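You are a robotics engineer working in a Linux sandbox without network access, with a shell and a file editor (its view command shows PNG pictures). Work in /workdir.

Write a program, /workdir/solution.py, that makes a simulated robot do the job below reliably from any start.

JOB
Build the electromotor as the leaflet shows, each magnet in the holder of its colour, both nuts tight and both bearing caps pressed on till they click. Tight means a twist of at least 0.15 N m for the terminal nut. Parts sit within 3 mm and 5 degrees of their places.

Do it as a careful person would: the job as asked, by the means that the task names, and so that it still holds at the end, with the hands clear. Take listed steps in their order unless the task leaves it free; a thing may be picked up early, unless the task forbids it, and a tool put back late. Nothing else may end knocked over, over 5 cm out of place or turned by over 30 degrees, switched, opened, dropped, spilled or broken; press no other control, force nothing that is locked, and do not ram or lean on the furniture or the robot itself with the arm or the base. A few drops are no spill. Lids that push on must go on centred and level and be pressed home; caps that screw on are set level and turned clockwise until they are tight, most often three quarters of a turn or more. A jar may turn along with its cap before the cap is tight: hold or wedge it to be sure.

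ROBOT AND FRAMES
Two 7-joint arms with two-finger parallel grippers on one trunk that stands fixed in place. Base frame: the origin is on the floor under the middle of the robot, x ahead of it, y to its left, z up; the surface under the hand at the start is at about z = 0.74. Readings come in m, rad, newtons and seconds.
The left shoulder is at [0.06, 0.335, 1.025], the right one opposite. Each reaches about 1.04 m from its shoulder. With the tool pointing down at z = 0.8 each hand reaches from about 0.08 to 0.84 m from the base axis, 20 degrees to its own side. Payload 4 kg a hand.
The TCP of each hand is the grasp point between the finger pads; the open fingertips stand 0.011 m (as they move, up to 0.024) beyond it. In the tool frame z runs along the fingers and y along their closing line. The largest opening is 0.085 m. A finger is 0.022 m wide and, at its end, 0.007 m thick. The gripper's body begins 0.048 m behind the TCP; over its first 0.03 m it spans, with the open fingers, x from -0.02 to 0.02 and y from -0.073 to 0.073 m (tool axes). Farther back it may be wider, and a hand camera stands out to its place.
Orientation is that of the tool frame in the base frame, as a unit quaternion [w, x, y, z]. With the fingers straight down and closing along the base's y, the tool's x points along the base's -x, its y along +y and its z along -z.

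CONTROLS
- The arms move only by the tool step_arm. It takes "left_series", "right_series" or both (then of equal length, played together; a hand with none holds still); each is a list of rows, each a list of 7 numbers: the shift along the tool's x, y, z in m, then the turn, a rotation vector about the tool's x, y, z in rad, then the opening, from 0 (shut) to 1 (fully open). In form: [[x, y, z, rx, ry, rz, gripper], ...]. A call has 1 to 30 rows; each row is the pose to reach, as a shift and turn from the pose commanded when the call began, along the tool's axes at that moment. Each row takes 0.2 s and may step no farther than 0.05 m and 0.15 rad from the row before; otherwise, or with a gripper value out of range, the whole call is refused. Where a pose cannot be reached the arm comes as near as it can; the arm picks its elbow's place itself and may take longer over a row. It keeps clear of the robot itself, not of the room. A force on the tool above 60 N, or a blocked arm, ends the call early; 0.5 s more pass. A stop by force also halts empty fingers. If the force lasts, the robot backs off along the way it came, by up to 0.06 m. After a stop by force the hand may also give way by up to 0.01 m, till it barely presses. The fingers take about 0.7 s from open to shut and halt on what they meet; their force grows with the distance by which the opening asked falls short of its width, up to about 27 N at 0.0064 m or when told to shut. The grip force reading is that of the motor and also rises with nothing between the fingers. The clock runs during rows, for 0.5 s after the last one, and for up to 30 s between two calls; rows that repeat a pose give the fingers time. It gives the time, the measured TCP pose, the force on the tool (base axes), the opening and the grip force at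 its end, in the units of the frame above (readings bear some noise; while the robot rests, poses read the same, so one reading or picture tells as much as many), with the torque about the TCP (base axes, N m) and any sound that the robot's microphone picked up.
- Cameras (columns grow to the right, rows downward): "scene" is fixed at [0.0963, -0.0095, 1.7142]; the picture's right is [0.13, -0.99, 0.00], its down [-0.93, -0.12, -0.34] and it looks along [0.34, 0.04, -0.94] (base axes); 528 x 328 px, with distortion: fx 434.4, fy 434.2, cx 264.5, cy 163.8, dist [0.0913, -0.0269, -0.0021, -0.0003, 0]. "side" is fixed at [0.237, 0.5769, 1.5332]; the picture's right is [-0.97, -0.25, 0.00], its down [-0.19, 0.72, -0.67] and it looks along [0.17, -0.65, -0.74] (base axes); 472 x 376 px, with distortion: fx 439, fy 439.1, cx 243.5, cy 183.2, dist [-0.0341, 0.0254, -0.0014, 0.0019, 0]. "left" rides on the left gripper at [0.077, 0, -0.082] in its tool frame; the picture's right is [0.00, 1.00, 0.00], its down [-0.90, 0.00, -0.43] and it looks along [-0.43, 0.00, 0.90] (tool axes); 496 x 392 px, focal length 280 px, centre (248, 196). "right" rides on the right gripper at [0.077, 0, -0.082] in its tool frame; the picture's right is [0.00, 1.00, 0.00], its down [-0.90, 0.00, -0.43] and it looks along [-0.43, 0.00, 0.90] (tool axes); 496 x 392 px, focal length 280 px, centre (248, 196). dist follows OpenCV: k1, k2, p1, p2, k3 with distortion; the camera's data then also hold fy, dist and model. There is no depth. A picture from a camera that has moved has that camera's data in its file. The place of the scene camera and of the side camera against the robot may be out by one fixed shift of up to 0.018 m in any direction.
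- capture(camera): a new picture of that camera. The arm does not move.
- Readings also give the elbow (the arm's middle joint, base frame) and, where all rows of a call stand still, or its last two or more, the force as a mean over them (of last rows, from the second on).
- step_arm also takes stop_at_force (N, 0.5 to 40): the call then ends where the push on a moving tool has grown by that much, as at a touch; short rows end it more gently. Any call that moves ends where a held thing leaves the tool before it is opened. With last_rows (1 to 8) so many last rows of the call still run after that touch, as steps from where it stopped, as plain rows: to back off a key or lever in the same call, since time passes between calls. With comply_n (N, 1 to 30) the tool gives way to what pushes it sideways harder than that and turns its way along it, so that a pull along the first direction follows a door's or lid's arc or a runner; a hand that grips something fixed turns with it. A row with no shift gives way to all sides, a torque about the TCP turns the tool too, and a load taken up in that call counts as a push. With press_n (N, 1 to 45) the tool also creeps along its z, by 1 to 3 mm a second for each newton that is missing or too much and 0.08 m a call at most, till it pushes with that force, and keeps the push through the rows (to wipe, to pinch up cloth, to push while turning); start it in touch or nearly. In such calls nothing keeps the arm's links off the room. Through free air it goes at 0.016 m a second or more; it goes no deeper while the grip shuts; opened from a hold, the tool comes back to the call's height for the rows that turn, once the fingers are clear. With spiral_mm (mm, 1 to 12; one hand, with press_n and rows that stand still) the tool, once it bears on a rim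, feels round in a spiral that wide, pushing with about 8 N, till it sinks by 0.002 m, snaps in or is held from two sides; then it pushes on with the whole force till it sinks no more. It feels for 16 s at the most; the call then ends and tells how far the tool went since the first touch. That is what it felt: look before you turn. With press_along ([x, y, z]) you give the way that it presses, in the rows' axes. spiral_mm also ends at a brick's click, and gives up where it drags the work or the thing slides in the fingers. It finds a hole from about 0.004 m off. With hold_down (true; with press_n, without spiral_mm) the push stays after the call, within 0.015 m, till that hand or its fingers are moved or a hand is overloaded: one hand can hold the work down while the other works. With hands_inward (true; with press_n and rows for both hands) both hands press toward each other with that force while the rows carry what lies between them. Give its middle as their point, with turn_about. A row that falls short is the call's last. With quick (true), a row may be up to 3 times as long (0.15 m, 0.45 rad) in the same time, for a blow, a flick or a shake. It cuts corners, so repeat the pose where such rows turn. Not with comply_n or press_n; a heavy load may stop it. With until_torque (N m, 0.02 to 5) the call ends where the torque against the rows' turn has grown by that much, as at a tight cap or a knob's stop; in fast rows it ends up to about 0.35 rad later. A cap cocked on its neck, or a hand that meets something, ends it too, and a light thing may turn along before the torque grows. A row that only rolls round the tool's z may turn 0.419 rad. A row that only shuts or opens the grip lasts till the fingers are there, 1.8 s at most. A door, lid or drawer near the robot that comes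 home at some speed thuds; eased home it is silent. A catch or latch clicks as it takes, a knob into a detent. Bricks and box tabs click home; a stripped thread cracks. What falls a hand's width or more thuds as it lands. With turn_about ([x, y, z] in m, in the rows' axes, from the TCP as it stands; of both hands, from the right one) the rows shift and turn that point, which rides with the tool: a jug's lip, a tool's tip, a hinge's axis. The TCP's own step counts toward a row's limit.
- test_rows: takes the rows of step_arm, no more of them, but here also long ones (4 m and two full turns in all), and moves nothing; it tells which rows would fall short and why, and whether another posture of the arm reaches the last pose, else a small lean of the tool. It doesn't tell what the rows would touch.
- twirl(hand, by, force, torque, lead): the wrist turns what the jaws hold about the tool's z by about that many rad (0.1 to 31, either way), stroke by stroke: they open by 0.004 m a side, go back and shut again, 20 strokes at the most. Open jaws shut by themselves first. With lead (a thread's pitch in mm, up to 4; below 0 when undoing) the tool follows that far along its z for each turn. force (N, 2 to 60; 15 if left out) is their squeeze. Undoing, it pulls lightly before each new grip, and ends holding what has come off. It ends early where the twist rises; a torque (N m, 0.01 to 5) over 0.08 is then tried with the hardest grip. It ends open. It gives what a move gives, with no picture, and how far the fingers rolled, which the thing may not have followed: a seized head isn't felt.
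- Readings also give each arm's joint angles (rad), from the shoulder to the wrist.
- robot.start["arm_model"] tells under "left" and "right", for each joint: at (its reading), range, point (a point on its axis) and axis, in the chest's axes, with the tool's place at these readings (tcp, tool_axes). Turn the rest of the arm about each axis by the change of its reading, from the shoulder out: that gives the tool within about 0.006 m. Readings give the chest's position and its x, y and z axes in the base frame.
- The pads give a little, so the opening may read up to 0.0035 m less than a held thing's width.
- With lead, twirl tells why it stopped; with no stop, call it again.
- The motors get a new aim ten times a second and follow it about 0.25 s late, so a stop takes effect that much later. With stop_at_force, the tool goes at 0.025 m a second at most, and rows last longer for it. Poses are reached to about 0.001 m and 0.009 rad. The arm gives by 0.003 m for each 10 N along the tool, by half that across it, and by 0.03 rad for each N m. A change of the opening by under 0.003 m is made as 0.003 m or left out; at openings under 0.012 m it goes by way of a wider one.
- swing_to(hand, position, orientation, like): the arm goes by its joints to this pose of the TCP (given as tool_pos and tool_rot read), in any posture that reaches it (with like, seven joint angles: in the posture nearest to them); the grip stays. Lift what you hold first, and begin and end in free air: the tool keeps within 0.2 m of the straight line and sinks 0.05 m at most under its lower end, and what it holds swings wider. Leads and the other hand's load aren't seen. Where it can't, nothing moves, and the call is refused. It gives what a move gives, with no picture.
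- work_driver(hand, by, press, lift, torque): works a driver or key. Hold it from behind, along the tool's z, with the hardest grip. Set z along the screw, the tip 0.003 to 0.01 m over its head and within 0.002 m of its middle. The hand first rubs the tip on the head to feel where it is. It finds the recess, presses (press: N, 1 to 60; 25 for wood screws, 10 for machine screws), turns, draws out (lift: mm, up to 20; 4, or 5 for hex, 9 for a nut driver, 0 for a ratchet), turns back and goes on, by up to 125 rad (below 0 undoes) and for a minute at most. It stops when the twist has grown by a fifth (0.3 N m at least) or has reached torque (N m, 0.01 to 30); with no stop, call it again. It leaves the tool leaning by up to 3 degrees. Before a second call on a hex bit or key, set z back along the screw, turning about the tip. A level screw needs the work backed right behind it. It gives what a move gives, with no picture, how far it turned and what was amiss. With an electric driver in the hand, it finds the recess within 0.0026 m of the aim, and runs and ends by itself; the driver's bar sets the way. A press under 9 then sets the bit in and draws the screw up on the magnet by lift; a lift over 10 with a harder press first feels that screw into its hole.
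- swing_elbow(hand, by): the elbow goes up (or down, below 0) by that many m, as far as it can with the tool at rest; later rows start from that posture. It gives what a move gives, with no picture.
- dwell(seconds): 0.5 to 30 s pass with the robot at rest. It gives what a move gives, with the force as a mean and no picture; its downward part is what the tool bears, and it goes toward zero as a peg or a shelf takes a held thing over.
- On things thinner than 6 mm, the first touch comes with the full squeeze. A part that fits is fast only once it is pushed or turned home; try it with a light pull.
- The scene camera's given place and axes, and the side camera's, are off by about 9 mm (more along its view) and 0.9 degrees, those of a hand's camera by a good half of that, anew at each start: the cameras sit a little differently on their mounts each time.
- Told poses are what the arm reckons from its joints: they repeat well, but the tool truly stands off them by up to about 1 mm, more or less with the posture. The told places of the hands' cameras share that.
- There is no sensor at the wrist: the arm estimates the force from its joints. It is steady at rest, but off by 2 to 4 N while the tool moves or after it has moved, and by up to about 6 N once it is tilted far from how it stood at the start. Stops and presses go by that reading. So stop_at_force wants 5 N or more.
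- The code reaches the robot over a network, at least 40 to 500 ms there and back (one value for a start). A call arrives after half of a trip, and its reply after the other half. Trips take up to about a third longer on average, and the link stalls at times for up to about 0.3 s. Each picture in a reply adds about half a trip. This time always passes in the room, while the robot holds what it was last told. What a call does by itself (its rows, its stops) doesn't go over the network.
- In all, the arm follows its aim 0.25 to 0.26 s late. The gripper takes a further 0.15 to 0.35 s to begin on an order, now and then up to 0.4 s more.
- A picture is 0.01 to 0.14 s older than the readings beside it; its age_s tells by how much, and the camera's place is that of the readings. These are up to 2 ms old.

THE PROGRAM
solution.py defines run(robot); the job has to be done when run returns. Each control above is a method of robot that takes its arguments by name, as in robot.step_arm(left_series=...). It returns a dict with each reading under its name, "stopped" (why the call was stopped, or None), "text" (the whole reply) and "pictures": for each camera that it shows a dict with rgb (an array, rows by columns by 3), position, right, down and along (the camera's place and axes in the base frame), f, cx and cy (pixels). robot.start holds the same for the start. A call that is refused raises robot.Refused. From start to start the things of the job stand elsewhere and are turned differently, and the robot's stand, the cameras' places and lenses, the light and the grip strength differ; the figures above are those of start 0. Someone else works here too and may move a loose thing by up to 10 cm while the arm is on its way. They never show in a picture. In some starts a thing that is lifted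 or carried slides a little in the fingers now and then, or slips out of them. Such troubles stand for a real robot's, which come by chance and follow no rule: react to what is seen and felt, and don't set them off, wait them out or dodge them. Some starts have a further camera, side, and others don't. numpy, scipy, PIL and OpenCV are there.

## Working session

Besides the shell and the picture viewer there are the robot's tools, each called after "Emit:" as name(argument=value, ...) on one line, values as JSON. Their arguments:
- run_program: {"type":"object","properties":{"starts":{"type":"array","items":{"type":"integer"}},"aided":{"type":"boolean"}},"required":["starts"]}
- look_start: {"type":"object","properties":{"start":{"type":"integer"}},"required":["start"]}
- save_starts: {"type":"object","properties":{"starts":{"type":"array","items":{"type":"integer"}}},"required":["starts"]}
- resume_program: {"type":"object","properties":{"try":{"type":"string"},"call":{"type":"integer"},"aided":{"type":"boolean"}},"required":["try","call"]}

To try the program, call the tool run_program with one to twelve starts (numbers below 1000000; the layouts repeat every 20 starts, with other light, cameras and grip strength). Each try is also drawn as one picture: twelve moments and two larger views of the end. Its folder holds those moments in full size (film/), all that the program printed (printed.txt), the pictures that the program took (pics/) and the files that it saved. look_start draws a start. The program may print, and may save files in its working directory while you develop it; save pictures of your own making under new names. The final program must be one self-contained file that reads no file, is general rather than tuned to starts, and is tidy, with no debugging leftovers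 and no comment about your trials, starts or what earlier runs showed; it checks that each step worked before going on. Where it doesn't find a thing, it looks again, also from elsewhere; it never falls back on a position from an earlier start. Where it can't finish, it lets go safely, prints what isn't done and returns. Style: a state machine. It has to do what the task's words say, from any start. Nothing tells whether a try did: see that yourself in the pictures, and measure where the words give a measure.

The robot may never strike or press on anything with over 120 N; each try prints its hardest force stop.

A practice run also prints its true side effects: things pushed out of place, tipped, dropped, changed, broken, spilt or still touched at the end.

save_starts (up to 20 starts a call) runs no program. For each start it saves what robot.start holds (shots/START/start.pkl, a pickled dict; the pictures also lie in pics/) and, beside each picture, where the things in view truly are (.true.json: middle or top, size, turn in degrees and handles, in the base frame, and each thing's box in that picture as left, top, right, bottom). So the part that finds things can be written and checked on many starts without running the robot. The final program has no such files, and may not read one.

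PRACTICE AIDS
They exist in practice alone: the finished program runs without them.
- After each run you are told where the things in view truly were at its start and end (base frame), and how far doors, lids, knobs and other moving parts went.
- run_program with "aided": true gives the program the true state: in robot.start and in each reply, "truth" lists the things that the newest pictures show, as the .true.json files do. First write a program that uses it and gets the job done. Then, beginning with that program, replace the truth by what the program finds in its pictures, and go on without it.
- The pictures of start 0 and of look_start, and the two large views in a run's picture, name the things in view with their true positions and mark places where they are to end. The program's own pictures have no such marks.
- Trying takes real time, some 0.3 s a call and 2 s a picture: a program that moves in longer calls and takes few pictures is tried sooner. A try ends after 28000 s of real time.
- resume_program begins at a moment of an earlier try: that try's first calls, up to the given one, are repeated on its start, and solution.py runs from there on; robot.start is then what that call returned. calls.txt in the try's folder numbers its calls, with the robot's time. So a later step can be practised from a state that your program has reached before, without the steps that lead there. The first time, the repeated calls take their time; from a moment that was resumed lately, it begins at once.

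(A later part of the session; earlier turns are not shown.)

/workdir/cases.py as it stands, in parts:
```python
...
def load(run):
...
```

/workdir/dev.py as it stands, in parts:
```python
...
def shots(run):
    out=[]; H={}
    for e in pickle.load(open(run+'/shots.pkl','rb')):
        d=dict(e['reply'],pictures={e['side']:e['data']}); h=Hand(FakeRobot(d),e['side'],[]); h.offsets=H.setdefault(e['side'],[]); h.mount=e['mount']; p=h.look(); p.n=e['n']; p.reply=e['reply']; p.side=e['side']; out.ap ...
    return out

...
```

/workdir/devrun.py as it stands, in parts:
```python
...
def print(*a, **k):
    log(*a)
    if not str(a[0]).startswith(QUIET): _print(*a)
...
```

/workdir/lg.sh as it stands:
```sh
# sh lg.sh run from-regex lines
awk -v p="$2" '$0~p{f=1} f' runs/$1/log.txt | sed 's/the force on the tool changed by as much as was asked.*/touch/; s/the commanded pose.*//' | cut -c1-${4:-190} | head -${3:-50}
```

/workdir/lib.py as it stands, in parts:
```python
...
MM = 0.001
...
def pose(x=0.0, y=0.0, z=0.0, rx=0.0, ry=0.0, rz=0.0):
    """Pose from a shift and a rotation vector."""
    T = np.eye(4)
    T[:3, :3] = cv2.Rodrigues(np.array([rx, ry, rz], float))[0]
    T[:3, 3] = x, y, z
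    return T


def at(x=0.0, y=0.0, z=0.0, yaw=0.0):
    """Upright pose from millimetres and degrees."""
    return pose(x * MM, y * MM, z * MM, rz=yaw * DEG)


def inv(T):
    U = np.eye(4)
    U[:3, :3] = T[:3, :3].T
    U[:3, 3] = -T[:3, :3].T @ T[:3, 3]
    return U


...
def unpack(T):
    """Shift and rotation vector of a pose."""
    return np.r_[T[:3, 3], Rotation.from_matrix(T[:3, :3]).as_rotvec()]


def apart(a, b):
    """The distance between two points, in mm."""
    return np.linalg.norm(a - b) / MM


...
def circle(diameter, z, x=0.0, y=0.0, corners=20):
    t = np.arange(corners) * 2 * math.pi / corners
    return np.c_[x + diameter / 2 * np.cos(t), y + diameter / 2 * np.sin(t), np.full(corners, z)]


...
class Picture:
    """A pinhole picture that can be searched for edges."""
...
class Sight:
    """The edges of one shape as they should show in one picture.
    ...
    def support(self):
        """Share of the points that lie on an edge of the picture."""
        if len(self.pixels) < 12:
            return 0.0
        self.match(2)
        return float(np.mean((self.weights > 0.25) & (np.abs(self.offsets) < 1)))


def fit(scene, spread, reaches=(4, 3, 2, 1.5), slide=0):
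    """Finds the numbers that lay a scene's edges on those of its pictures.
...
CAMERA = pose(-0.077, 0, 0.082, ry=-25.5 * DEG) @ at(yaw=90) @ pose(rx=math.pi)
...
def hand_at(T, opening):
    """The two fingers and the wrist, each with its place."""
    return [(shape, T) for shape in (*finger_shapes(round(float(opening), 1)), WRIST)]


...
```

```bash
cd /workdir && sh lg.sh 033_start55 "set_down call 356" 36 330; echo; grep -n "brush holder" runs/033_start77/log.txt | head -3; awk '/brush holder/{f=1} f' runs/033_start77/log.txt | grep -v truth | head -48 | cut -c1-220
```

```text
set_down call 356 t=751.5 brush holder right [  -4.6 -188.7   22.9   52.    29.7 -111.1] open 45.3 wrist 18
   [359 shot 105]
     in hand [-0.87 -1.02 -0.16] [-1.25  9.67 -1.18] 0.82
slid [ 0.8 -0.6  1.8 -1.2  9.7 -1.2]
   [363 shot 106]
     in hand [ 1.33  0.72 -1.74] [  1.21 -14.22  -0.5 ] 0.84
slid [ -0.6   0.7  -4.8   1.2 -14.2  -0.5]
choose call 365 t=772.2 brush holder right [  -7.  -191.    24.1   56.9   31.6 -108.4] open 53.3 wrist 67
examine call 365 t=772.2 brush holder right [  -7.  -191.    24.1   56.9   31.6 -108.4] open 53.3 wrist 67
   [366 step_arm t=775.2] the right upper arm leant on something, up to 55 N | hardest press of base, trunk or arm so far: 47 N | stopped in row 1 (right hand): the arm was blocked; 
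trouble: the right arm was stopped: stopped in row 1 (right hand): the arm was blocked; 
recover call 366 t=775.2 brush holder right [  -9.7 -185.4   24.9   56.6   31.  -107.4] open 53.3 wrist 93
   [367 step_arm t=776.3] hardest press of base, trunk or arm so far: 47 N
   [368 step_arm t=778.2] the right upper arm leant on something, up to 16 N | hardest press of base, trunk or arm so far: 47 N | stopped in row 1 (right hand): the arm was blocked; 
trouble: the right arm was stopped: stopped in row 1 (right hand): the arm was blocked; 
recover call 368 t=778.2 brush holder right [  -8.4 -183.1   47.3   56.6   31.2 -107.2] open 53.3 wrist 101
   [369 step_arm t=779.3] hardest press of base, trunk or arm so far: 47 N
   [370 step_arm t=780.7] the right upper arm leant on something, up to 50 N | hardest press of base, trunk or arm so far: 47 N | stopped in row 4 (right hand): the arm was blocked; 
trouble: the right arm was stopped: stopped in row 4 (right hand): the arm was blocked; 
recover call 370 t=780.7 brush holder right [ -12.  -178.3   88.2   56.    31.6 -107.3] open 53.3 wrist 105
   [371 step_arm t=781.8] hardest press of base, trunk or arm so far: 47 N
   [372 step_arm t=782.9] the right upper arm leant on something, up to 9 N | hardest press of base, trunk or arm so far: 47 N
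   [373 step_arm t=785.5] the right upper arm leant on something, up to 8 N | hardest press of base, trunk or arm so far: 47 N
choose call 373 t=785.5 brush holder right [ -12.3 -178.6  108.8    0.3    0.3 -117.5] open 53.3 wrist 153
examine call 373 t=785.5 brush holder right [ -12.3 -178.6  108.8    0.3    0.3 -117.5] open 53.3 wrist 153
   [374 step_arm t=787.9] right hand out of reach, approached as far as the arm can: row 6 (row 6: joint 6, 7 at its end (1 is at the shoulder); short by 0.002 m and 0.122 rad) | hardest press of base, trunk or arm so far: 47 N
trouble: the right arm can't reach its goal
recover call 374 t=787.9 brush holder right [ -10.6 -183.1  110.6    0.5   -0.2  -79.7] open 85.3 wrist 175
   [375 step_arm t=789.0] hardest press of base, trunk or arm so far: 47 N
choose call 375 t=789.0 brush holder right [ -10.7 -183.2  110.4    0.4   -0.2  -79.8] open 85.3 wrist 175
examine call 375 t=789.0 brush holder right [ -10.7 -183.2  110.4    0.4   -0.2  -79.8] open 85.3 wrist 175
   [376 step_arm t=789.9] right hand out of reach, approached as far as the arm can: row 1 (row 1: joint 6, 7 at its end (1 is at the shoulder); short by 0.002 m and 0.122 rad) | hardest press of base, trunk or arm so far: 47 N
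trouble: the right arm can't reach its goal
recover call 376 t=789.9 brush holder right [ -11.7 -183.6  110.3    0.4   -0.2  -79.3] open 85.3 wrist 175
   [377 step_arm t=791.0] hardest press of base, trunk or arm so far: 47 N
choose call 377 t=791.0 brush holder right [ -11.6 -183.6  110.4    0.4   -0.2  -79.3] open 85.3 wrist 175

157:choose call 144 t=262.1 brush holder left [ -0.4  55.2 103.1   0.2   0.7 180. ] open 19.3 wrist 4
158:approach call 145 t=265.2 brush holder right [  22.7 -270.6  229.7   -0.2   -0.5  179.7] open 85.1 wrist -23
161:grasp call 147 t=267.3 brush holder right [ -33.6 -149.3  112.4    0.1    0.1  179.1] open 31.9 wrist -40
choose call 144 t=262.1 brush holder left [ -0.4  55.2 103.1   0.2   0.7 180. ] open 19.3 wrist 4
approach call 145 t=265.2 brush holder right [  22.7 -270.6  229.7   -0.2   -0.5  179.7] open 85.1 wrist -23
   [147 shot 42]
     seen holder t0 [-27, -150, 35] 0 s0.82; holder t0 [-27, -205, 35] 0 s0.79; al nut t0 [-26, -265, 17] 15 s0.88; al nut t0 [-91, -264, 17] 16 s0.89
grasp call 147 t=267.3 brush holder right [ -33.6 -149.3  112.4    0.1    0.1  179.1] open 31.9 wrist -40
   [150 shot 43]
     refine grasp part moved [-0.26 -0.02 -0.32  0.    0.   -0.05] 0.9
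     refine grasp part moved [ 0.01 -0.04  0.07 -0.04 -0.12 -0.03] 0.91
trouble: the fingers did not get hold of the brush holder
recover call 151 t=276.2 brush holder right [ -32.9 -149.8   38.1   -0.    -0.1  179.9] open 0.0 wrist -39
choose call 153 t=278.7 brush holder right [ -32.6 -149.3  101.7   -0.2    0.5  179.9] open 0.0 wrist -39
examine call 153 t=278.7 brush holder right [ -32.6 -149.3  101.7   -0.2    0.5  179.9] open 0.0 wrist -39
   [155 shot 44]
   [158 shot 45]
   [160 shot 46]
     seen al nut t0 [-29, -273, 7] 16 s0.60; holder t0 [-27, -150, 35] 0 s0.77; holder t0 [-27, -205, 35] 0 s0.86; al nut t0 [-91, -265, 17] 16 s0.90
     solved [ -27. -150.   36.] from [ -27. -150.   35.] tilt 0 s0.84
plan call 160 t=293.8 brush holder right [ -27.  -150.5  139.6    0.1    0.4 -140.2] open 85.1 wrist -4
grasp call 160 t=293.8 brush holder right [ -27.  -150.5  139.6    0.1    0.4 -140.2] open 85.1 wrist -4
   [163 shot 47]
     refine grasp part moved [ 0.14  0.06 -0.11 -0.   -0.    0.24] 0.92
     refine grasp part moved [ 0.08  0.07 -0.1   0.01 -0.52  0.  ] 0.88
trouble: the fingers did not get hold of the brush holder
recover call 164 t=308.6 brush holder right [ -33.3 -149.9   38.9    0.2    0.3  179.9] open 0.0 wrist -39
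choose call 166 t=311.1 brush holder right [ -33.3 -149.9  101.2   -0.     0.3  179.9] open 0.0 wrist -39
examine call 166 t=311.1 brush holder right [ -33.3 -149.9  101.2   -0.     0.3  179.9] open 0.0 wrist -39
   [168 shot 48]
   [171 shot 49]
   [173 shot 50]
     seen al nut t0 [-97, -273, 7] 1 s0.89; holder t0 [-27, -150, 36] 0 s0.76; holder t0 [-27, -205, 35] 0 s0.87; al nut t0 [-29, -273, 7] 16 s0.85
     solved [ -27. -150.   36.] from [ -27. -150.   36.] tilt 0 s0.84
plan call 173 t=326.2 brush holder right [ -26.9 -150.3  139.7   -0.1    0.1 -140.3] open 85.1 wrist -3
grasp call 173 t=326.2 brush holder right [ -26.9 -150.3  139.7   -0.1    0.1 -140.3] open 85.1 wrist -3
   [176 shot 51]
     refine grasp part moved [ 0.16  0.06 -0.04 -0.   -0.    0.18] 0.93
     refine grasp part moved [-0.03  0.01 -0.15 -0.01 -0.25  0.1 ] 0.89
trouble: the fingers did not get hold of the brush holder
recover call 177 t=341.3 brush holder right [ -33.4 -149.6   38.6   -0.4    0.5  179.5] open 0.0 wrist -38
choose call 179 t=343.9 brush holder right [ -33.2 -149.5  101.3   -0.7    0.5  179.5] open 0.0 wrist -38
examine call 179 t=343.9 brush holder right [ -33.2 -149.5  101.3   -0.7    0.5  179.5] open 0.0 wrist -38
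   [181 shot 52]
   [184 shot 53]
   [186 shot 54]
     seen al nut t0 [-97, -273, 7] 14 s0.89; al nut t0 [-29, -273, 7] 15 s0.61; holder t0 [-27, -150, 36] 0 s0.78; holder t0 [-27, -205, 35] 0 s0.86
     solved [ -27. -150.   36.] from [ -27. -150.   36.] tilt 0 s0.83
plan call 186 t=359.0 brush holder right [ -26.8 -149.8  140.     0.2    0.4 -140.3] open 85.1 wrist -3
grasp call 186 t=359.0 brush holder right [ -26.8 -149.8  140.     0.2    0.4 -140.3] open 85.1 wrist -3
   [189 shot 55]
```

```bash
cd /workdir && head -32 runs/033_start77/log.txt | cut -c1-200; cat > t36.py <<'E'
import pickle,sys,glob,os,numpy as np
from lib import *
np.set_printoptions(precision=1,suppress=True,linewidth=200)
U=np.array([1e3]*3+[57.3]*3)
for d in sorted(sum((glob.glob(f'runs/{r}_*') for r in sys.argv[1:]),[])):
    if not os.path.exists(d+'/shots.pkl'): continue
    S=pickle.load(open(d+'/shots.pkl','rb'))
    if len(S)<13 or S[0]['n']!=1: continue
    out=[]
    for side in ('left','right'):
        m=[s['mount'] for s in S[2:13] if s['side']==side]
        out.append(f"{unpack(inv(CAMERA)@m[0])*U} -> {unpack(inv(CAMERA)@m[4])*U}")
    z=[S[k]['job']['job']['base'][1][2,3]*1e3 for k in (2,6,11)]
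    print(d[5:],' | '.join(out),np.array(z))
E
python3 t36.py 027 029 030 032 033
```

```text
locate call 0 t=0.0 bearing post left  open 85.1 wrist -139
   [1 shot 0]
   [2 shot 1]
calibrate call 2 t=0.0 bearing post left [  1.4 279.1 277.2   0.1  -0.   -0.1] open 85.1 wrist -139
   [8 shot 2]
   [10 shot 3]
   [12 shot 4]
   [14 shot 5]
     refine mount_from_base base moved [-3.9  -1.76  5.82  0.    0.    0.04] 0.43
   [16 shot 6]
     seen mature t0 [90, -210, 22] -0 s0.63; holder t0 [-26, -150, 25] -1 s0.75; holder t0 [-26, -205, 25] -1 s0.73; al nut t0 [-25, -265, 7] 15 s0.88; al nut t0 [-90, -265, 7] 16 s0.86
   [18 shot 7]
   [20 shot 8]
   [22 shot 9]
   [24 shot 10]
     refine mount_from_base base moved [  0.17  -0.49 -10.23   0.     0.     0.12] 0.96
   [26 shot 11]
     seen magnet t0 [71, 165, 20] 1 s0.83; g post t0 [-79, 170, 24] 0 s0.89; ng cap t0 [-9, 170, 7] 0 s0.95; ng cap t0 [-9, 235, 7] -179 s0.93; magnet t0 [71, 240, 20] 3 s0.72; g post t0 [-79, 235, 24
choose call 26 t=46.8 bearing post left [ 25.2 270.  219.8   0.2   0.1 179.9] open 85.1 wrist 18
approach call 26 t=46.8 bearing post left [ 25.2 270.  219.8   0.2   0.1 179.9] open 85.1 wrist 18
   [28 shot 12]
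     seen ng cap t0 [-9, 235, 7] 0 s0.97; ng cap t0 [-9, 170, 7] 180 s0.92; g post t0 [-79, 170, 24] 1 s0.89; g post t0 [-79, 235, 24] 0 s0.87
grasp call 28 t=50.9 bearing post left [ -78.8  170.8  113.2    0.3   -0.3 -180. ] open 28.0 wrist 6
   [31 shot 13]
     refine grasp part moved [-0.   -0.08  0.    0.    0.   -0.25] 0.98
     refine grasp part moved [-0.04  0.    0.27  0.08  0.45 -0.07] 0.98
   [33 shot 14]
     refine grasp part moved [-0.03  0.17  0.    0.    0.   -0.08] 1.0
align call 33 t=58.3 bearing post left [-79.1 170.4  47.2  -0.2   0.2 180. ] open 12.0 wrist 11
   [37 shot 15]
     in hand [-0.12  0.02  0.14] [ 0.04 -0.01  0.02] 0.98
     refine find_base_again base moved [ 0.05  0.3   0.2   0.   -0.   -0.02] 0.96
027_start10 [ 6.7  3.1 -0.1 -0.1  0.1 -0.3] -> [ 6.1  2.1  0.1 -0.6  0.3 -0.6] | [-1.3 -0.5  4.6  0.2  0.2 -0. ] -> [-1.3 -0.5  4.5  0.3  0.3  0. ] [764.8 765.  765.3]
027_start12 [ 5.5  0.3  7.8 -0.1  0.   0.2] -> [ 6.5  0.1  7.6 -0.3 -0.3  0.6] | [-1.3 -2.9 -7.   0.1  0.1  0.1] -> [-1.6 -2.7 -7.2  0.4  0.2  0.1] [765.5 764.9 763.5]
027_start13 [-0.4 -4.6 -1.3  0.1  0.1 -0.1] -> [-1.  -5.  -1.2 -0.1  0.3 -0.3] | [-1.7 -1.2  1.8  0.2  0.2  0.2] -> [-2.  -1.3  1.7  0.3  0.3  0.1] [765.2 765.  765. ]
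027_start14 [ 1.9  2.  12.6  0.1 -0.   0.2] -> [ 1.9  1.8 12.8  0.2  0.   0.1] | [ -3.   -0.8 -12.2  -0.    0.3   0.3] -> [ -3.3  -1.9 -12.   -0.5   0.4   0.4] [764.6 764.8 764.2]
027_start15 [ -2.9  -1.1 -11.7   0.   -0.2   0. ] -> [ -2.4  -2.1 -11.6  -0.4  -0.4   0. ] | [-0.8 -4.4 -3.1 -0.1  0.2  0.1] -> [-0.7 -5.8 -2.4 -0.7  0.3  0.4] [764.5 764.6 764.5]
027_start2 [-2.  -0.9  0.4  0.2  0.4  0.4] -> [-3.9 -0.5  0.2  0.4  1.2 -0.2] | [ 3.3 -3.8 -5.9  0.1 -0.1 -0.1] -> [ 3.2 -4.  -5.5 -0.  -0.  -0. ] [765.7 764.4 764.3]
027_start5 [-5.1  6.2 -1.4  0.1 -0.2 -0.1] -> [-4.7  5.6 -1.6 -0.1 -0.4 -0.3] | [ 3.  -5.1  2.8  0.1 -0.  -0.1] -> [ 2.  -5.3  2.6 -0.1  0.3 -0.4] [764.4 764.3 764.7]
027_start8 [-5.9 -5.8  6.3  0.   0.  -0.1] -> [-5.3 -5.8  6.2  0.1 -0.2  0.1] | [ 4.9  0.7 -1.3 -0.  -0.1 -0.1] -> [ 5.9  0.1 -0.9 -0.3 -0.4  0.4] [765.2 764.7 764.2]
029_start40 [-3.2 -2.  -3.6 -0.  -0.  -0.3] -> [-3.  -2.4 -3.4 -0.1 -0.2 -0.2] | [ 1.8  2.   6.6 -0.1  0.1 -0.2] -> [ 1.3  1.6  6.9 -0.3  0.4 -0.3] [765.6 764.4 765. ]
029_start43 [ 3.1  2.1  9.8  0.2  0.3 -0. ] -> [ 2.3  2.3  9.3  0.4  0.6 -0.3] | [-2.7  2.6 -3.3  0.2 -0.3  0.2] -> [-2.6  2.7 -3.4  0.4 -0.4  0.1] [765.8 764.7 764.4]
029_start46 [ 4.3 -0.3 -5.3  0.1 -0.  -0. ] -> [ 4.5 -0.5 -5.2  0.2 -0.   0.2] | [ 1.7 -4.3 12.  -0.1 -0.3 -0.2] -> [ 1.7 -5.1 12.5 -0.5 -0.3 -0.2] [764.9 764.9 764.5]
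029_start49 [ 4.6 -2.7 -4.3  0.   0.2 -0. ] -> [ 4.4 -3.3 -4.  -0.2  0.4  0. ] | [-1.9 -1.7 -6.   0.2  0.2 -0.1] -> [-2.8 -1.5 -5.7  0.4  0.5 -0.5] [766.2 764.8 764.6]
029_start51 [ -1.    3.6 -10.8   0.1  -0.1  -0.5] -> [ -2.    3.  -10.7  -0.2   0.2  -0.9] | [-2.9 -1.9 -5.5  0.  -0.  -0.2] -> [-3.  -2.2 -5.2 -0.2  0.  -0.2] [765.7 764.3 764.5]
029_start56 [ -3.7   1.1 -11.    0.   -0.2  -0.2] -> [ -3.4   0.8 -11.3  -0.1  -0.4  -0.2] | [ 4.1 -1.5 -5.6  0.2 -0.3 -0.3] -> [ 4.2 -1.9 -5.3  0.1 -0.4 -0.3] [763.9 764.1 764.4]
029_start57 [-3.6 -1.8  8.8  0.1 -0.1 -0.3] -> [-2.8 -1.9  8.9  0.3 -0.4 -0. ] | [ 2.7 -0.6 -2.5 -0.  -0.  -0.1] -> [ 3.2 -1.1 -2.2 -0.2 -0.2  0.1] [764.6 764.6 764.1]
029_start58 [-1.7  0.9 -5.   0.   0.2  0.2] -> [-2.1  0.4 -4.7 -0.2  0.4  0.1] | [  0.7  -1.2 -11.9   0.1   0.1   0. ] -> [  0.2  -1.1 -11.7   0.2   0.2  -0.1] [766.7 764.3 764.8]
030_start56 [ -3.7   1.1 -11.    0.   -0.2  -0.2] -> [ -3.5   0.7 -11.3  -0.1  -0.4  -0.3] | [ 4.1 -1.5 -5.6  0.2 -0.3 -0.3] -> [ 4.5 -1.8 -5.3  0.1 -0.5 -0.2] [763.9 764.1 764.3]
030_start57 [-3.6 -1.8  8.8  0.1 -0.1 -0.3] -> [-3.2 -1.9  8.9  0.3 -0.4 -0.3] | [ 2.7 -0.6 -2.5 -0.  -0.  -0.1] -> [ 3.2 -1.4 -2.3 -0.3 -0.2  0.2] [764.6 764.7 764.2]
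030_start58 [-1.7  0.9 -5.   0.   0.2  0.2] -> [-2.4  0.3 -4.6 -0.3  0.5 -0. ] | [  0.7  -1.2 -11.9   0.1   0.1   0. ] -> [  0.3  -1.  -11.7   0.2   0.2  -0.1] [766.7 764.4 765.1]
030_start61 [-0.5  1.7  4.7  0.1  0.2  0.1] -> [-1.1  1.7  4.9  0.3  0.5  0. ] | [-1.9  0.1 -5.3  0.2 -0.3 -0.3] -> [-1.5  0.1 -5.   0.3 -0.6 -0.4] [765.9 764.8 764.8]
030_start64 [ 1.3  2.1 -2.9 -0.  -0.1 -0.1] -> [ 1.7  1.5 -2.6 -0.2 -0.2  0. ] | [-0.2 -1.4 -4.5  0.1  0.1  0.1] -> [-0.2 -1.6 -4.3  0.1  0.1  0.2] [764.4 765.5 764.6]
030_start65 [-0.2  3.2  7.3  0.1 -0.1  0. ] -> [-0.3  2.9  7.4  0.1 -0.1 -0.2] | [-1.3  0.4 13.5 -0.   0.2  0.4] -> [-0.8 -0.6 13.8 -0.6  0.1  0.6] [764.8 764.8 764.7]
030_start72 [ 1.2  6.4 -7.   0.1  0.1 -0.4] -> [ 0.8  6.1 -6.9 -0.   0.2 -0.6] | [-6.3 -1.2  8.1  0.1 -0.1 -0.1] -> [-6.3 -1.8  8.4 -0.2 -0.1 -0.2] [765.  764.7 764.5]
030_start79 [-3.8  3.6  3.8  0.1 -0.1 -0.2] -> [-5.2  2.8  4.5 -0.1  0.6 -0.3] | [-3.  -0.7 -6.  -0.1 -0.1  0.1] -> [-2.3 -1.8 -5.6 -0.6 -0.2  0.5] [766.9 763.9 764.1]
032_start35 [ 2.3 -0.1 -2.9  0.1  0.1  0.3] -> [ 2.5 -0.2 -2.9  0.2  0.   0.4] | [ 4.  -1.6  1.   0.1  0.2  0.2] -> [ 4.1 -1.9  1.1  0.   0.2  0.3] [765.6 765.2 764.6]
032_start37 [ 2.3 -0.1  6.7 -0.1  0.1  0.4] -> [ 2.6 -1.3  7.3 -0.7  0.   0.7] | [-6.1  2.2  7.9  0.2 -0.1 -0. ] -> [-5.5  2.   8.2  0.1 -0.3  0.2] [764.5 765.  764.4]
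033_start55 [ 2.9  1.3 -0.  -0.1  0.2  0.4] -> [ 2.9  0.6  0.1 -0.5  0.1  0.3] | [ 0.4 -5.4 -5.1  0.1  0.  -0.1] -> [ 0.3 -5.6 -4.9 -0.1  0.1 -0.2] [765.3 764.6 764.4]
033_start71 [ 4.4 -3.7 -2.7  0.3  0.1 -0.1] -> [ 4.  -3.  -3.   0.8  0.2 -0.2] | [-0.4  1.1 -0.2  0.   0.2 -0.2] -> [-0.5  0.4  0.2 -0.4  0.2 -0.2] [766.  764.8 764.5]
033_start76 [ 2.  -2.8 -4.7  0.1  0.2  0. ] -> [ 1.8 -2.8 -4.7  0.2  0.3  0.1] | [0.6 2.5 1.8 0.1 0.1 0.2] -> [0.4 2.3 2.  0.  0.2 0.2] [766.1 765.2 764.8]
033_start77 [ 1.4  3.   1.2  0.1 -0.3 -0.5] -> [ 1.6  2.4  1.5 -0.2 -0.5 -0.6] | [ 2.1  2.8  7.5  0.  -0.  -0.1] -> [ 2.9  0.3 11.  -0.6 -0.4  0. ] [763.3 774.8 764.2]
033_start84 [-1.3 -1.8 -0.9  0.3 -0.3 -0.1] -> [-1.  -1.2 -1.2  0.7 -0.4 -0.2] | [ 0.4 -3.2 -5.7  0.1  0.1  0.1] -> [ 0.2 -3.8 -5.4 -0.1  0.2  0.2] [764.  765.1 764.6]
033_start92 [-4.7 -2.8 -1.9 -0.   0.  -0.1] -> [-5.3 -3.9 -1.3 -0.6  0.1 -0.4] | [-0.1  3.7 -7.5  0.2  0.2  0.1] -> [-0.1  3.9 -7.5  0.3  0.2  0.2] [764.7 764.6 764.9]
```

```bash
cd /workdir && cat > t37.py <<'E'
import pickle,sys,time,numpy as np
from lib import *
np.set_printoptions(precision=1,suppress=True,linewidth=200)
U=np.array([1e3]*3+[57.3]*3)
S=pickle.load(open('runs/033_start77/shots.pkl','rb'))
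s=S[1]; p=Picture(s['data']); p.fingers=hand_at(np.eye(4),s['reply']['right_opening']/MM)[:2]
res=[]
for x in (-10,0,10):
  for y in (-9,0,9):
    for z in (-18,-9,0,9,18,27):
        guess=CAMERA@at(x,y,z)
        def scene(v): return [(p,f,inv(guess@pose(*v))) for f,_ in p.fingers]
        v=fit(scene,[0.01]*3+[0.005]*3,(6,4,3,2,1.5),slide=14)
        res.append((min(Sight(*t).support() for t in scene(v)),(x,y,z),guess@pose(*v),[len(Sight(*t).points) for t in scene(v)]))
res.sort(key=lambda r:-r[0])
for r in res[:12]: print(round(r[0],2),r[1],unpack(inv(CAMERA)@r[2])*U,r[3])
ims=[]
for M in (res[0][2],S[2]['mount']):
    im=cv2.resize(p.rgb,None,fx=2,fy=2,interpolation=cv2.INTER_CUBIC)
    for f,_ in p.fingers:
        for u in Sight(p,f,inv(M)).pixels: cv2.circle(im,tuple(np.rint(2*u+.5).astype(int)),1,(255,0,255),-1)
    ims.append(im[400:])
cv2.imwrite('v/a.png',np.vstack(ims)[...,::-1])
E
python3 t37.py
```

```text
0.96 (0, -9, 18) [ 2.5 -3.5 19.9 -0.2 -0.2 -0.1] [82, 82]
0.96 (0, 0, 18) [ 2.5 -3.4 19.8 -0.2 -0.2 -0.1] [82, 82]
0.74 (0, -9, 27) [ 2.5 -4.8 22.7 -0.2 -0.2  0. ] [77, 77]
0.42 (0, 0, 27) [ 2.2 -1.6 20.8 -0.1 -0.1 -0.1] [83, 83]
0.42 (0, 0, 9) [2.1 3.2 6.7 0.  0.  0. ] [102, 102]
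0.41 (10, 9, 27) [10.1  6.7 30.3 -0.1 -0.2 -0.2] [86, 61]
0.36 (10, 0, 9) [ 5.2 -4.2 13.6 -0.  -0.   0.2] [88, 87]
0.32 (10, -9, 27) [12.5 -9.7 32.  -0.  -0.2 -0.2] [56, 44]
0.32 (0, 9, 18) [-0.1  4.1 16.7 -0.  -0.1  0.1] [98, 98]
0.3 (-10, 0, 27) [-9.  -1.  33.2 -0.   0.  -0.1] [52, 71]
0.29 (0, 0, -9) [ 2.2  6.5  0.  -0.  -0.1 -0.2] [101, 101]
0.28 (10, 0, -9) [ 7.  -0.6 -0.5 -0.   0.1 -0. ] [91, 102]
```

View /workdir/v/a.png

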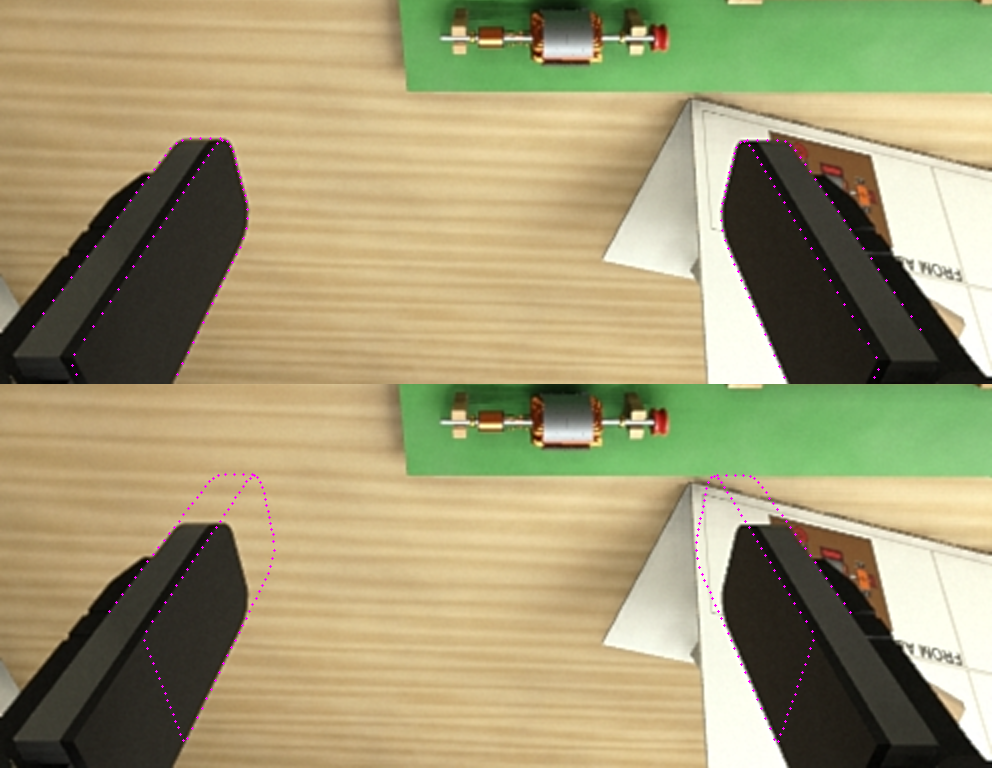

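```bash
cd /workdir && python3 - <<'E'
import pickle,numpy as np
np.set_printoptions(precision=2,suppress=True,linewidth=200)
for n,name,kw,r in pickle.load(open('runs/033_start55/track.pkl','rb')):
    if 346<=n<=374 and name!='capture': print(n,name,np.array(r['right_joint angles']),np.array(r['right_elbow'])-[0,.135,0],np.array(r['right_tool_pos'])-[.42,.135,.765])
E
grep -n "trouble\|DROP\|slid\|heard" runs/033_start71/log.txt | cut -c1-150 | tail -22
```

```text
346 step_arm [-0.04  0.92 -1.27  1.73  0.93  1.24  1.2 ] [ 0.39 -0.49  1.28] [-0.01 -0.19  0.11]
348 step_arm [ 0.15  0.67 -0.8   1.74  0.56  0.98 -0.49] [ 0.31 -0.43  1.36] [-0.01 -0.19  0.11]
351 step_arm [ 0.11  0.73 -0.89  1.74  0.66  1.   -0.2 ] [ 0.34 -0.44  1.34] [-0.01 -0.19  0.1 ]
352 step_arm [ 0.11  0.59 -0.23  2.5   0.69 -0.74  0.08] [ 0.29 -0.44  1.38] [-0.   -0.19  0.1 ]
353 step_arm [ 0.18  0.9  -0.14  2.51  0.58 -1.01  0.31] [ 0.38 -0.41  1.29] [-0.01 -0.19  0.02]
355 step_arm [ 0.18  0.9  -0.14  2.51  0.58 -1.01  0.31] [ 0.38 -0.41  1.29] [-0.01 -0.19  0.02]
357 step_arm [ 0.08  0.51 -0.27  2.49  0.74 -0.67 -0.01] [ 0.27 -0.45  1.39] [-0.01 -0.19  0.12]
358 step_arm [ 0.08  0.72 -0.95  1.71  0.66  1.07 -0.2 ] [ 0.33 -0.45  1.34] [-0.01 -0.19  0.12]
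360 step_arm [ 0.08  0.72 -0.94  1.72  0.66  1.06 -0.21] [ 0.33 -0.45  1.34] [-0.01 -0.19  0.12]
361 step_arm [ 0.28  0.4  -0.17  2.39  0.86 -0.4  -0.29] [ 0.22 -0.43  1.41] [-0.   -0.19  0.12]
362 step_arm [ 0.43  0.69  0.02  2.45  0.58 -0.7   0.04] [ 0.3  -0.36  1.35] [-0.   -0.19  0.03]
364 step_arm [-0.36  1.26 -0.83  2.52  0.13 -0.92  1.17] [ 0.43 -0.61  1.16] [-0.01 -0.19  0.02]
365 step_arm [-0.36  1.26 -0.83  2.52  0.13 -0.92  1.17] [ 0.43 -0.61  1.16] [-0.01 -0.19  0.02]
366 step_arm [-0.48  1.49 -1.11  2.52 -0.2  -0.94  1.63] [ 0.43 -0.67  1.07] [-0.01 -0.19  0.02]
367 step_arm [-0.48  1.49 -1.11  2.52 -0.2  -0.94  1.63] [ 0.43 -0.67  1.07] [-0.01 -0.19  0.02]
368 step_arm [-0.51  1.51 -1.26  2.53 -0.38 -0.96  1.76] [ 0.42 -0.68  1.06] [-0.01 -0.18  0.05]
369 step_arm [-0.51  1.51 -1.26  2.53 -0.37 -0.96  1.76] [ 0.42 -0.68  1.06] [-0.01 -0.18  0.05]
370 step_arm [-0.51  1.45 -1.44  2.53 -0.61 -0.98  1.84] [ 0.42 -0.68  1.08] [-0.01 -0.18  0.09]
371 step_arm [-0.51  1.46 -1.44  2.53 -0.61 -0.98  1.84] [ 0.42 -0.68  1.08] [-0.01 -0.18  0.09]
372 step_arm [-0.52  1.39 -1.5   2.53 -0.69 -0.95  1.83] [ 0.41 -0.68  1.11] [-0.01 -0.18  0.11]
373 step_arm [-0.03  1.   -1.37  1.73 -2.12 -1.31  2.66] [ 0.41 -0.49  1.26] [-0.01 -0.18  0.11]
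374 step_arm [ 0.07  1.56 -2.06  1.74 -1.67 -2.05  3.06] [ 0.48 -0.45  1.03] [-0.01 -0.18  0.11]
31:trouble: injected drop
157:DROP brush holder transit 0.98 [ 28. -40. 103.]
158:trouble: injected drop
239:DROP terminal nut transit 0.66 [ -37. -115.   86.]
240:trouble: injected drop
263:trouble: the terminal nut is not between the fingers
320:DROP terminal nut lift 0.77 [ -89. -267.   67.]
321:trouble: injected drop
373:DROP armature transit 0.39 [  57. -127.   97.]
374:trouble: injected drop
449:DROP bearing cap transit 0.25 [ -9. 112.  92.]
450:trouble: injected drop
484:   [447 step_arm t=1125.6] heard: snap
503:DROP bearing cap transit 0.9 [-0. 74. 93.]
504:trouble: injected drop
563:slid [ 3.1  0.2 -3.6 -0.1 12.9  0.4]
621:   [563 step_arm t=1386.9] heard: snap
640:DROP red magnet transit 0.79 [ -7.  58. 106.]
641:trouble: injected drop
675:slid [ 4.   0.3 -6.1 -0.1  5.3  0.1]
718:DROP blue magnet seat 0.26 [26. 10. 98.]
719:trouble: injected drop
```

```bash
cd /workdir && sh lg.sh 033_start71 "DROP blue" 70 200 | grep -v "truth" ; python3 - <<'E'
import pickle
S=pickle.load(open('/workdir/runs/033_start71/shots.pkl','rb')); print(len(S))
E
```

```text
DROP blue magnet seat 0.26 [26. 10. 98.]
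trouble: injected drop
recover call 644 t=1549.4 blue magnet left [ 30.7   9.7 150.3 -10.2  -2.9 178.7] open 0.0 wrist -50
choose call 645 t=1550.5 blue magnet left [ 30.8   9.7 150.4 -10.4  -2.9 178.7] open 0.0 wrist -50
search call 645 t=1550.5 blue magnet left [ 30.8   9.7 150.4 -10.4  -2.9 178.7] open 0.0 wrist -50
   [647 shot 174]
     seen 
   [649 shot 175]
     seen 
   [651 shot 176]
     seen magnet t0 [8, 1, 36] 18 s0.33
choose call 651 t=1558.1 blue magnet left [  10.3   60.1  188.8   -0.    -0.  -180. ] open 85.3 wrist -38
examine call 651 t=1558.1 blue magnet left [  10.3   60.1  188.8   -0.    -0.  -180. ] open 85.3 wrist -38
   [653 shot 177]
   [656 shot 178]
   [658 shot 179]
     seen magnet t0 [8, 7, 36] 18 s0.60
     solved [23. 14. 64.] from [ 8.  7. 36.] tilt 33 s0.46
   [660 shot 180]
   [663 shot 181]
   [665 shot 182]
     seen magnet t90 [-2, 9, 31] 14 s0.69
     solved [23. 11. 62.] from [23. 14. 64.] tilt 25 s0.59
plan call 665 t=1595.4 blue magnet left [  23.2   13.7  161.3   -0.3   -0.3 -176.4] open 85.3 wrist -49
   [666 test] every row is in reach
     pinch 9.0 width 30.0 tilt 7 cam -0.08 side -0.08 put up 1 tilt 20 19.4s
grasp call 666 t=1595.4 blue magnet left [  23.2   13.7  161.3   -0.3   -0.3 -176.4] open 85.3 wrist -49
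   [669 shot 183]
     refine grasp part moved [ 0.09  0.03 -0.43  0.05  0.01 -0.11] 0.93
     refine grasp part moved [-0.6  -0.09  0.36 -0.1  -0.48 -0.14] 0.95
   [671 shot 184]
     refine grasp part moved [-0.02 -0.23 -0.03  0.03  0.01 -0.07] 0.96
set_down call 671 t=1622.0 blue magnet left [  20.3    9.1   91.5    7.7    6.9 -178.5] open 29.9 wrist -59
   [673 shot 185]
     in hand [ 0.03 -0.04 -0.1 ] [-0.28  0.19 -0.17] 0.91
   [674 test] every row is in reach
   [678 shot 186]
     in hand [0.05 0.04 0.06] [ 0.1  -0.33  0.3 ] 0.81
choose call 680 t=1642.2 blue magnet left [-38.8 180.9  50.2  15.6 -15.4  89.7] open 38.2 wrist 15
examine call 680 t=1642.2 blue magnet left [-38.8 180.9  50.2  15.6 -15.4  89.7] open 38.2 wrist 15
   [684 shot 187]
   [687 shot 188]
   [689 shot 189]
     seen 
     solved [-1.  9. 35.] from [-2.  9. 31.] tilt 98 s0.00
choose call 689 t=1660.4 blue magnet left [ -1.4   9.9 127.8   0.3  -0.  146.3] open 85.3 wrist -20
examine call 689 t=1660.4 blue magnet left [ -1.4   9.9 127.8   0.3  -0.  146.3] open 85.3 wrist -20
   [691 shot 190]
   [694 shot 191]
   [696 shot 192]
     seen magnet t0 [-39, 191, 20] 91 s0.57
     solved [-39. 191.  20.] from [-39. 191.  20.] tilt 0 s0.64
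plan call 696 t=1680.3 blue magnet left [-37.8 190.4 117.   -0.   -0.2 170.3] open 85.3 wrist -17
200
```

```bash
cd /workdir && cat sv2.py | head -20; python3 sv2.py 033_start71:182 033_start71:184 033_start71:185 033_start71:186 033_start71:189 033_start71:199 3
```

```text
# python3 sv2.py run:shot[:x0,y0,x1,y1] ... ncols
from dev import *
ims=[]; C={}
for a in sys.argv[1:-1]:
    f=a.split(':'); E=C.setdefault(f[0],None) or pickle.load(open(f'runs/{f[0]}/shots.pkl','rb')); C[f[0]]=E
    im=np.ascontiguousarray(E[int(f[1])]['data']['rgb'][...,::-1])
    if len(f)>2: x0,y0,x1,y1=eval(f[2]); im=im[y0:y1,x0:x1]
    sc=min(496/im.shape[1],392/im.shape[0]); im=cv2.resize(im,None,fx=sc,fy=sc,interpolation=cv2.INTER_CUBIC)[:392,:496]
    o=np.zeros((392,496,3),np.uint8); o[:im.shape[0],:im.shape[1]]=im; cv2.putText(o,f[0][-7:]+':'+f[1],(4,16),0,0.55,(255,255,255),2); ims.append(o)
sheet(ims,int(sys.argv[-1]))
```

View /workdir/v/a.png

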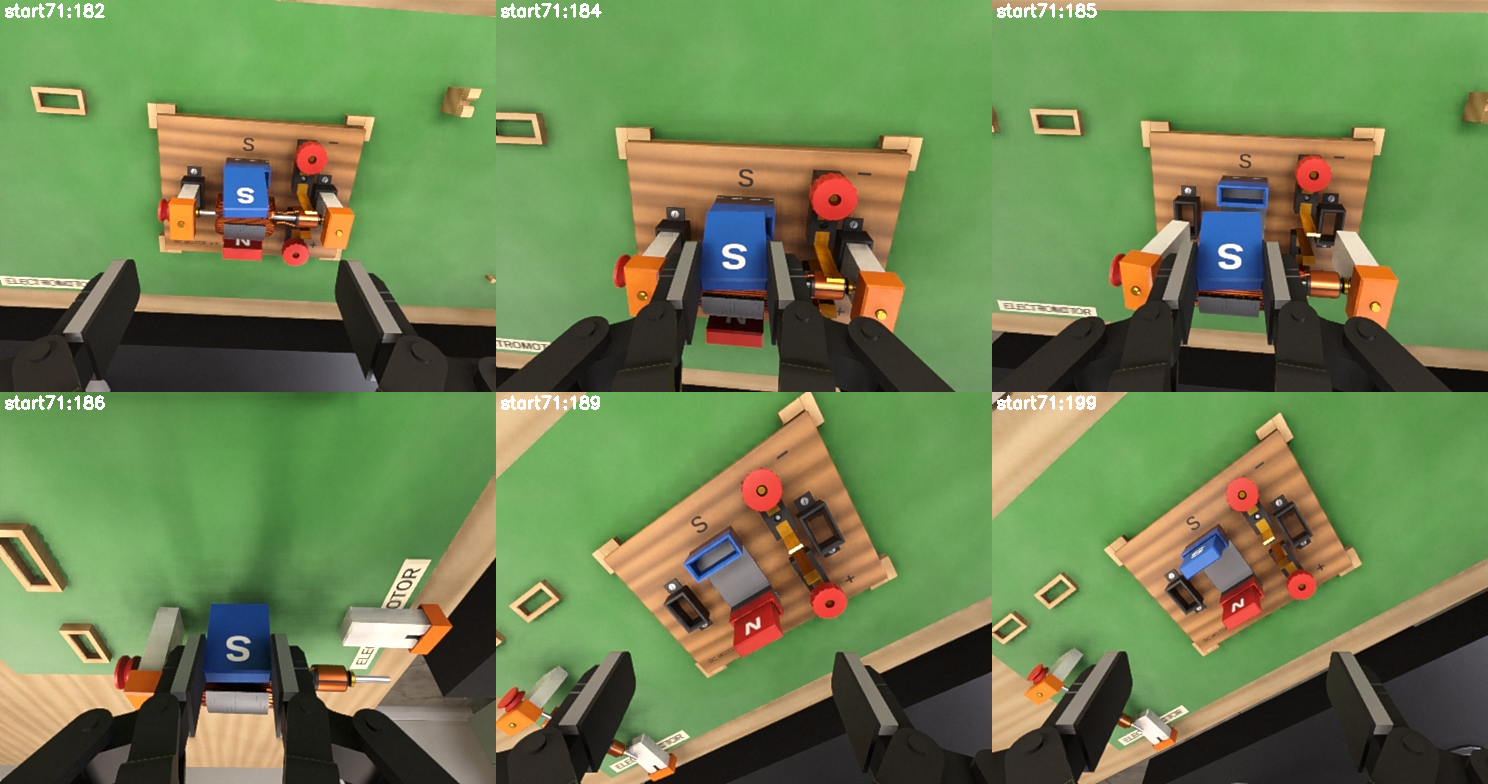

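```bash
cd /workdir && cat > t38.py <<'E'
import pickle,sys,time,glob,numpy as np
from lib import *
np.set_printoptions(precision=1,suppress=True,linewidth=200)
U=np.array([1e3]*3+[57.3]*3)
pics=[]
for d in sorted(glob.glob('runs/03[023]_*')):
    S=pickle.load(open(d+'/shots.pkl','rb'))
    for k in (0,1):
        s=S[k]; pics.append((d[5:]+s['side'][0],s['data'],s['reply'][s['side']+'_opening']/MM))
def attempt(p,guess,slide):
    def scene(v): return [(p,f,inv(guess@pose(*v))) for f,_ in p.fingers]
    v=fit(scene,[0.02]*3+[0.005]*3,(6,4,3,2,1.5),slide=slide)
    return min(Sight(*t).support() for t in scene(v)),guess@pose(*v)
rng=np.random.default_rng(0)
rows=[]
for name,data,op in pics:
    p=Picture(data); p.fingers=hand_at(np.eye(4),op)[:2]
    t=time.time()
    res=sorted([attempt(p,CAMERA@at(x,y,z),24) for x in (-6,6) for y in (-8,0,8) for z in (-24,-12,0,12,24)],key=lambda r:-r[0])
    best=res[0][1]; good=[r for r in res if apart(r[1][:3,3],best[:3,3])<1]; bad=[r for r in res if apart(r[1][:3,3],best[:3,3])>2]
    print(name,round(res[0][0],2),'good',len(good),'best bad',round(bad[0][0],2),(unpack(inv(CAMERA)@best)*U)[:3],f'{time.time()-t:.1f}s')
    for _ in range(12):
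        off=rng.uniform(-1,1,3)*[9,9,14]
        rows.append([*abs(off)]+[apart(attempt(p,best@at(*off),sl)[1][:3,3],best[:3,3])<1 for sl in (14,24,36)])
rows=np.array(rows); near=(rows[:,:3]<[6,4,6]).all(1)
print(rows[:,3:].mean(0)*100,rows[near,3:].mean(0)*100)
E
python3 t38.py
```

```text
030_start56l 0.88 good 11 best bad 0.62 [ -3.6   1.3 -11.2] 1.0s
030_start56r 0.97 good 5 best bad 0.56 [ 4.1 -1.5 -5.6] 1.1s
030_start57l 0.92 good 4 best bad 0.6 [-3.6 -1.8  8.8] 1.2s
030_start57r 0.98 good 11 best bad 0.55 [ 2.7 -0.6 -2.5] 1.2s
030_start58l 0.98 good 9 best bad 0.59 [-1.7  0.9 -5. ] 1.2s
030_start58r 0.96 good 9 best bad 0.54 [  0.7  -1.2 -11.9] 1.2s
030_start61l 0.81 good 7 best bad 0.37 [-0.5  1.7  4.7] 0.9s
030_start61r 0.8 good 7 best bad 0.49 [-1.9  0.1 -5.3] 1.1s
030_start64l 0.75 good 5 best bad 0.38 [ 1.3  2.1 -2.8] 0.9s
030_start64r 0.96 good 12 best bad 0.54 [-0.2 -1.4 -4.5] 1.2s
030_start65l 0.94 good 3 best bad 0.6 [-0.2  3.2  7.3] 1.2s
030_start65r 0.74 good 7 best bad 0.51 [-1.4  0.5 13.4] 1.3s
030_start72l 1.0 good 6 best bad 0.76 [ 1.2  6.4 -7. ] 1.2s
030_start72r 0.88 good 4 best bad 0.54 [-6.4 -1.2  8. ] 1.2s
030_start79l 0.7 good 6 best bad 0.5 [-4.   3.   4.9] 1.0s
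030_start79r 0.98 good 10 best bad 0.78 [-3.  -0.7 -6. ] 1.0s
032_start35l 0.83 good 8 best bad 0.6 [ 2.3 -0.2 -2.9] 1.2s
032_start35r 0.94 good 3 best bad 0.6 [ 4.  -1.6  1. ] 1.3s
032_start37l 0.89 good 6 best bad 0.62 [ 2.3 -0.1  6.7] 1.4s
032_start37r 0.85 good 5 best bad 0.57 [-6.1  2.2  7.9] 1.3s
033_start55l 0.68 good 9 best bad 0.42 [ 2.8  1.6 -0.4] 1.3s
033_start55r 0.93 good 8 best bad 0.35 [ 0.4 -5.4 -5.2] 1.2s
033_start71l 0.76 good 3 best bad 0.56 [ 4.4 -3.7 -2.7] 1.1s
033_start71r 0.91 good 8 best bad 0.67 [-0.4  1.1 -0.2] 1.1s
033_start76l 0.89 good 10 best bad 0.58 [ 1.9 -2.8 -4.8] 1.2s
033_start76r 0.96 good 3 best bad 0.62 [0.6 2.5 1.8] 1.2s
033_start77l 0.94 good 6 best bad 0.67 [1.4 2.9 1.2] 1.2s
033_start77r 0.96 good 6 best bad 0.59 [ 2.5 -3.4 19.8] 1.2s
033_start84l 0.75 good 7 best bad 0.51 [-1.3 -1.9 -0.9] 1.0s
033_start84r 0.78 good 11 best bad 0.34 [ 0.4 -3.2 -5.7] 1.1s
033_start92l 0.93 good 7 best bad 0.45 [-4.7 -2.8 -1.9] 1.1s
033_start92r 0.96 good 6 best bad 0.78 [-0.1  3.7 -7.5] 1.2s
[33.1 54.9 56. ] [88.9 88.9 84.4]
```

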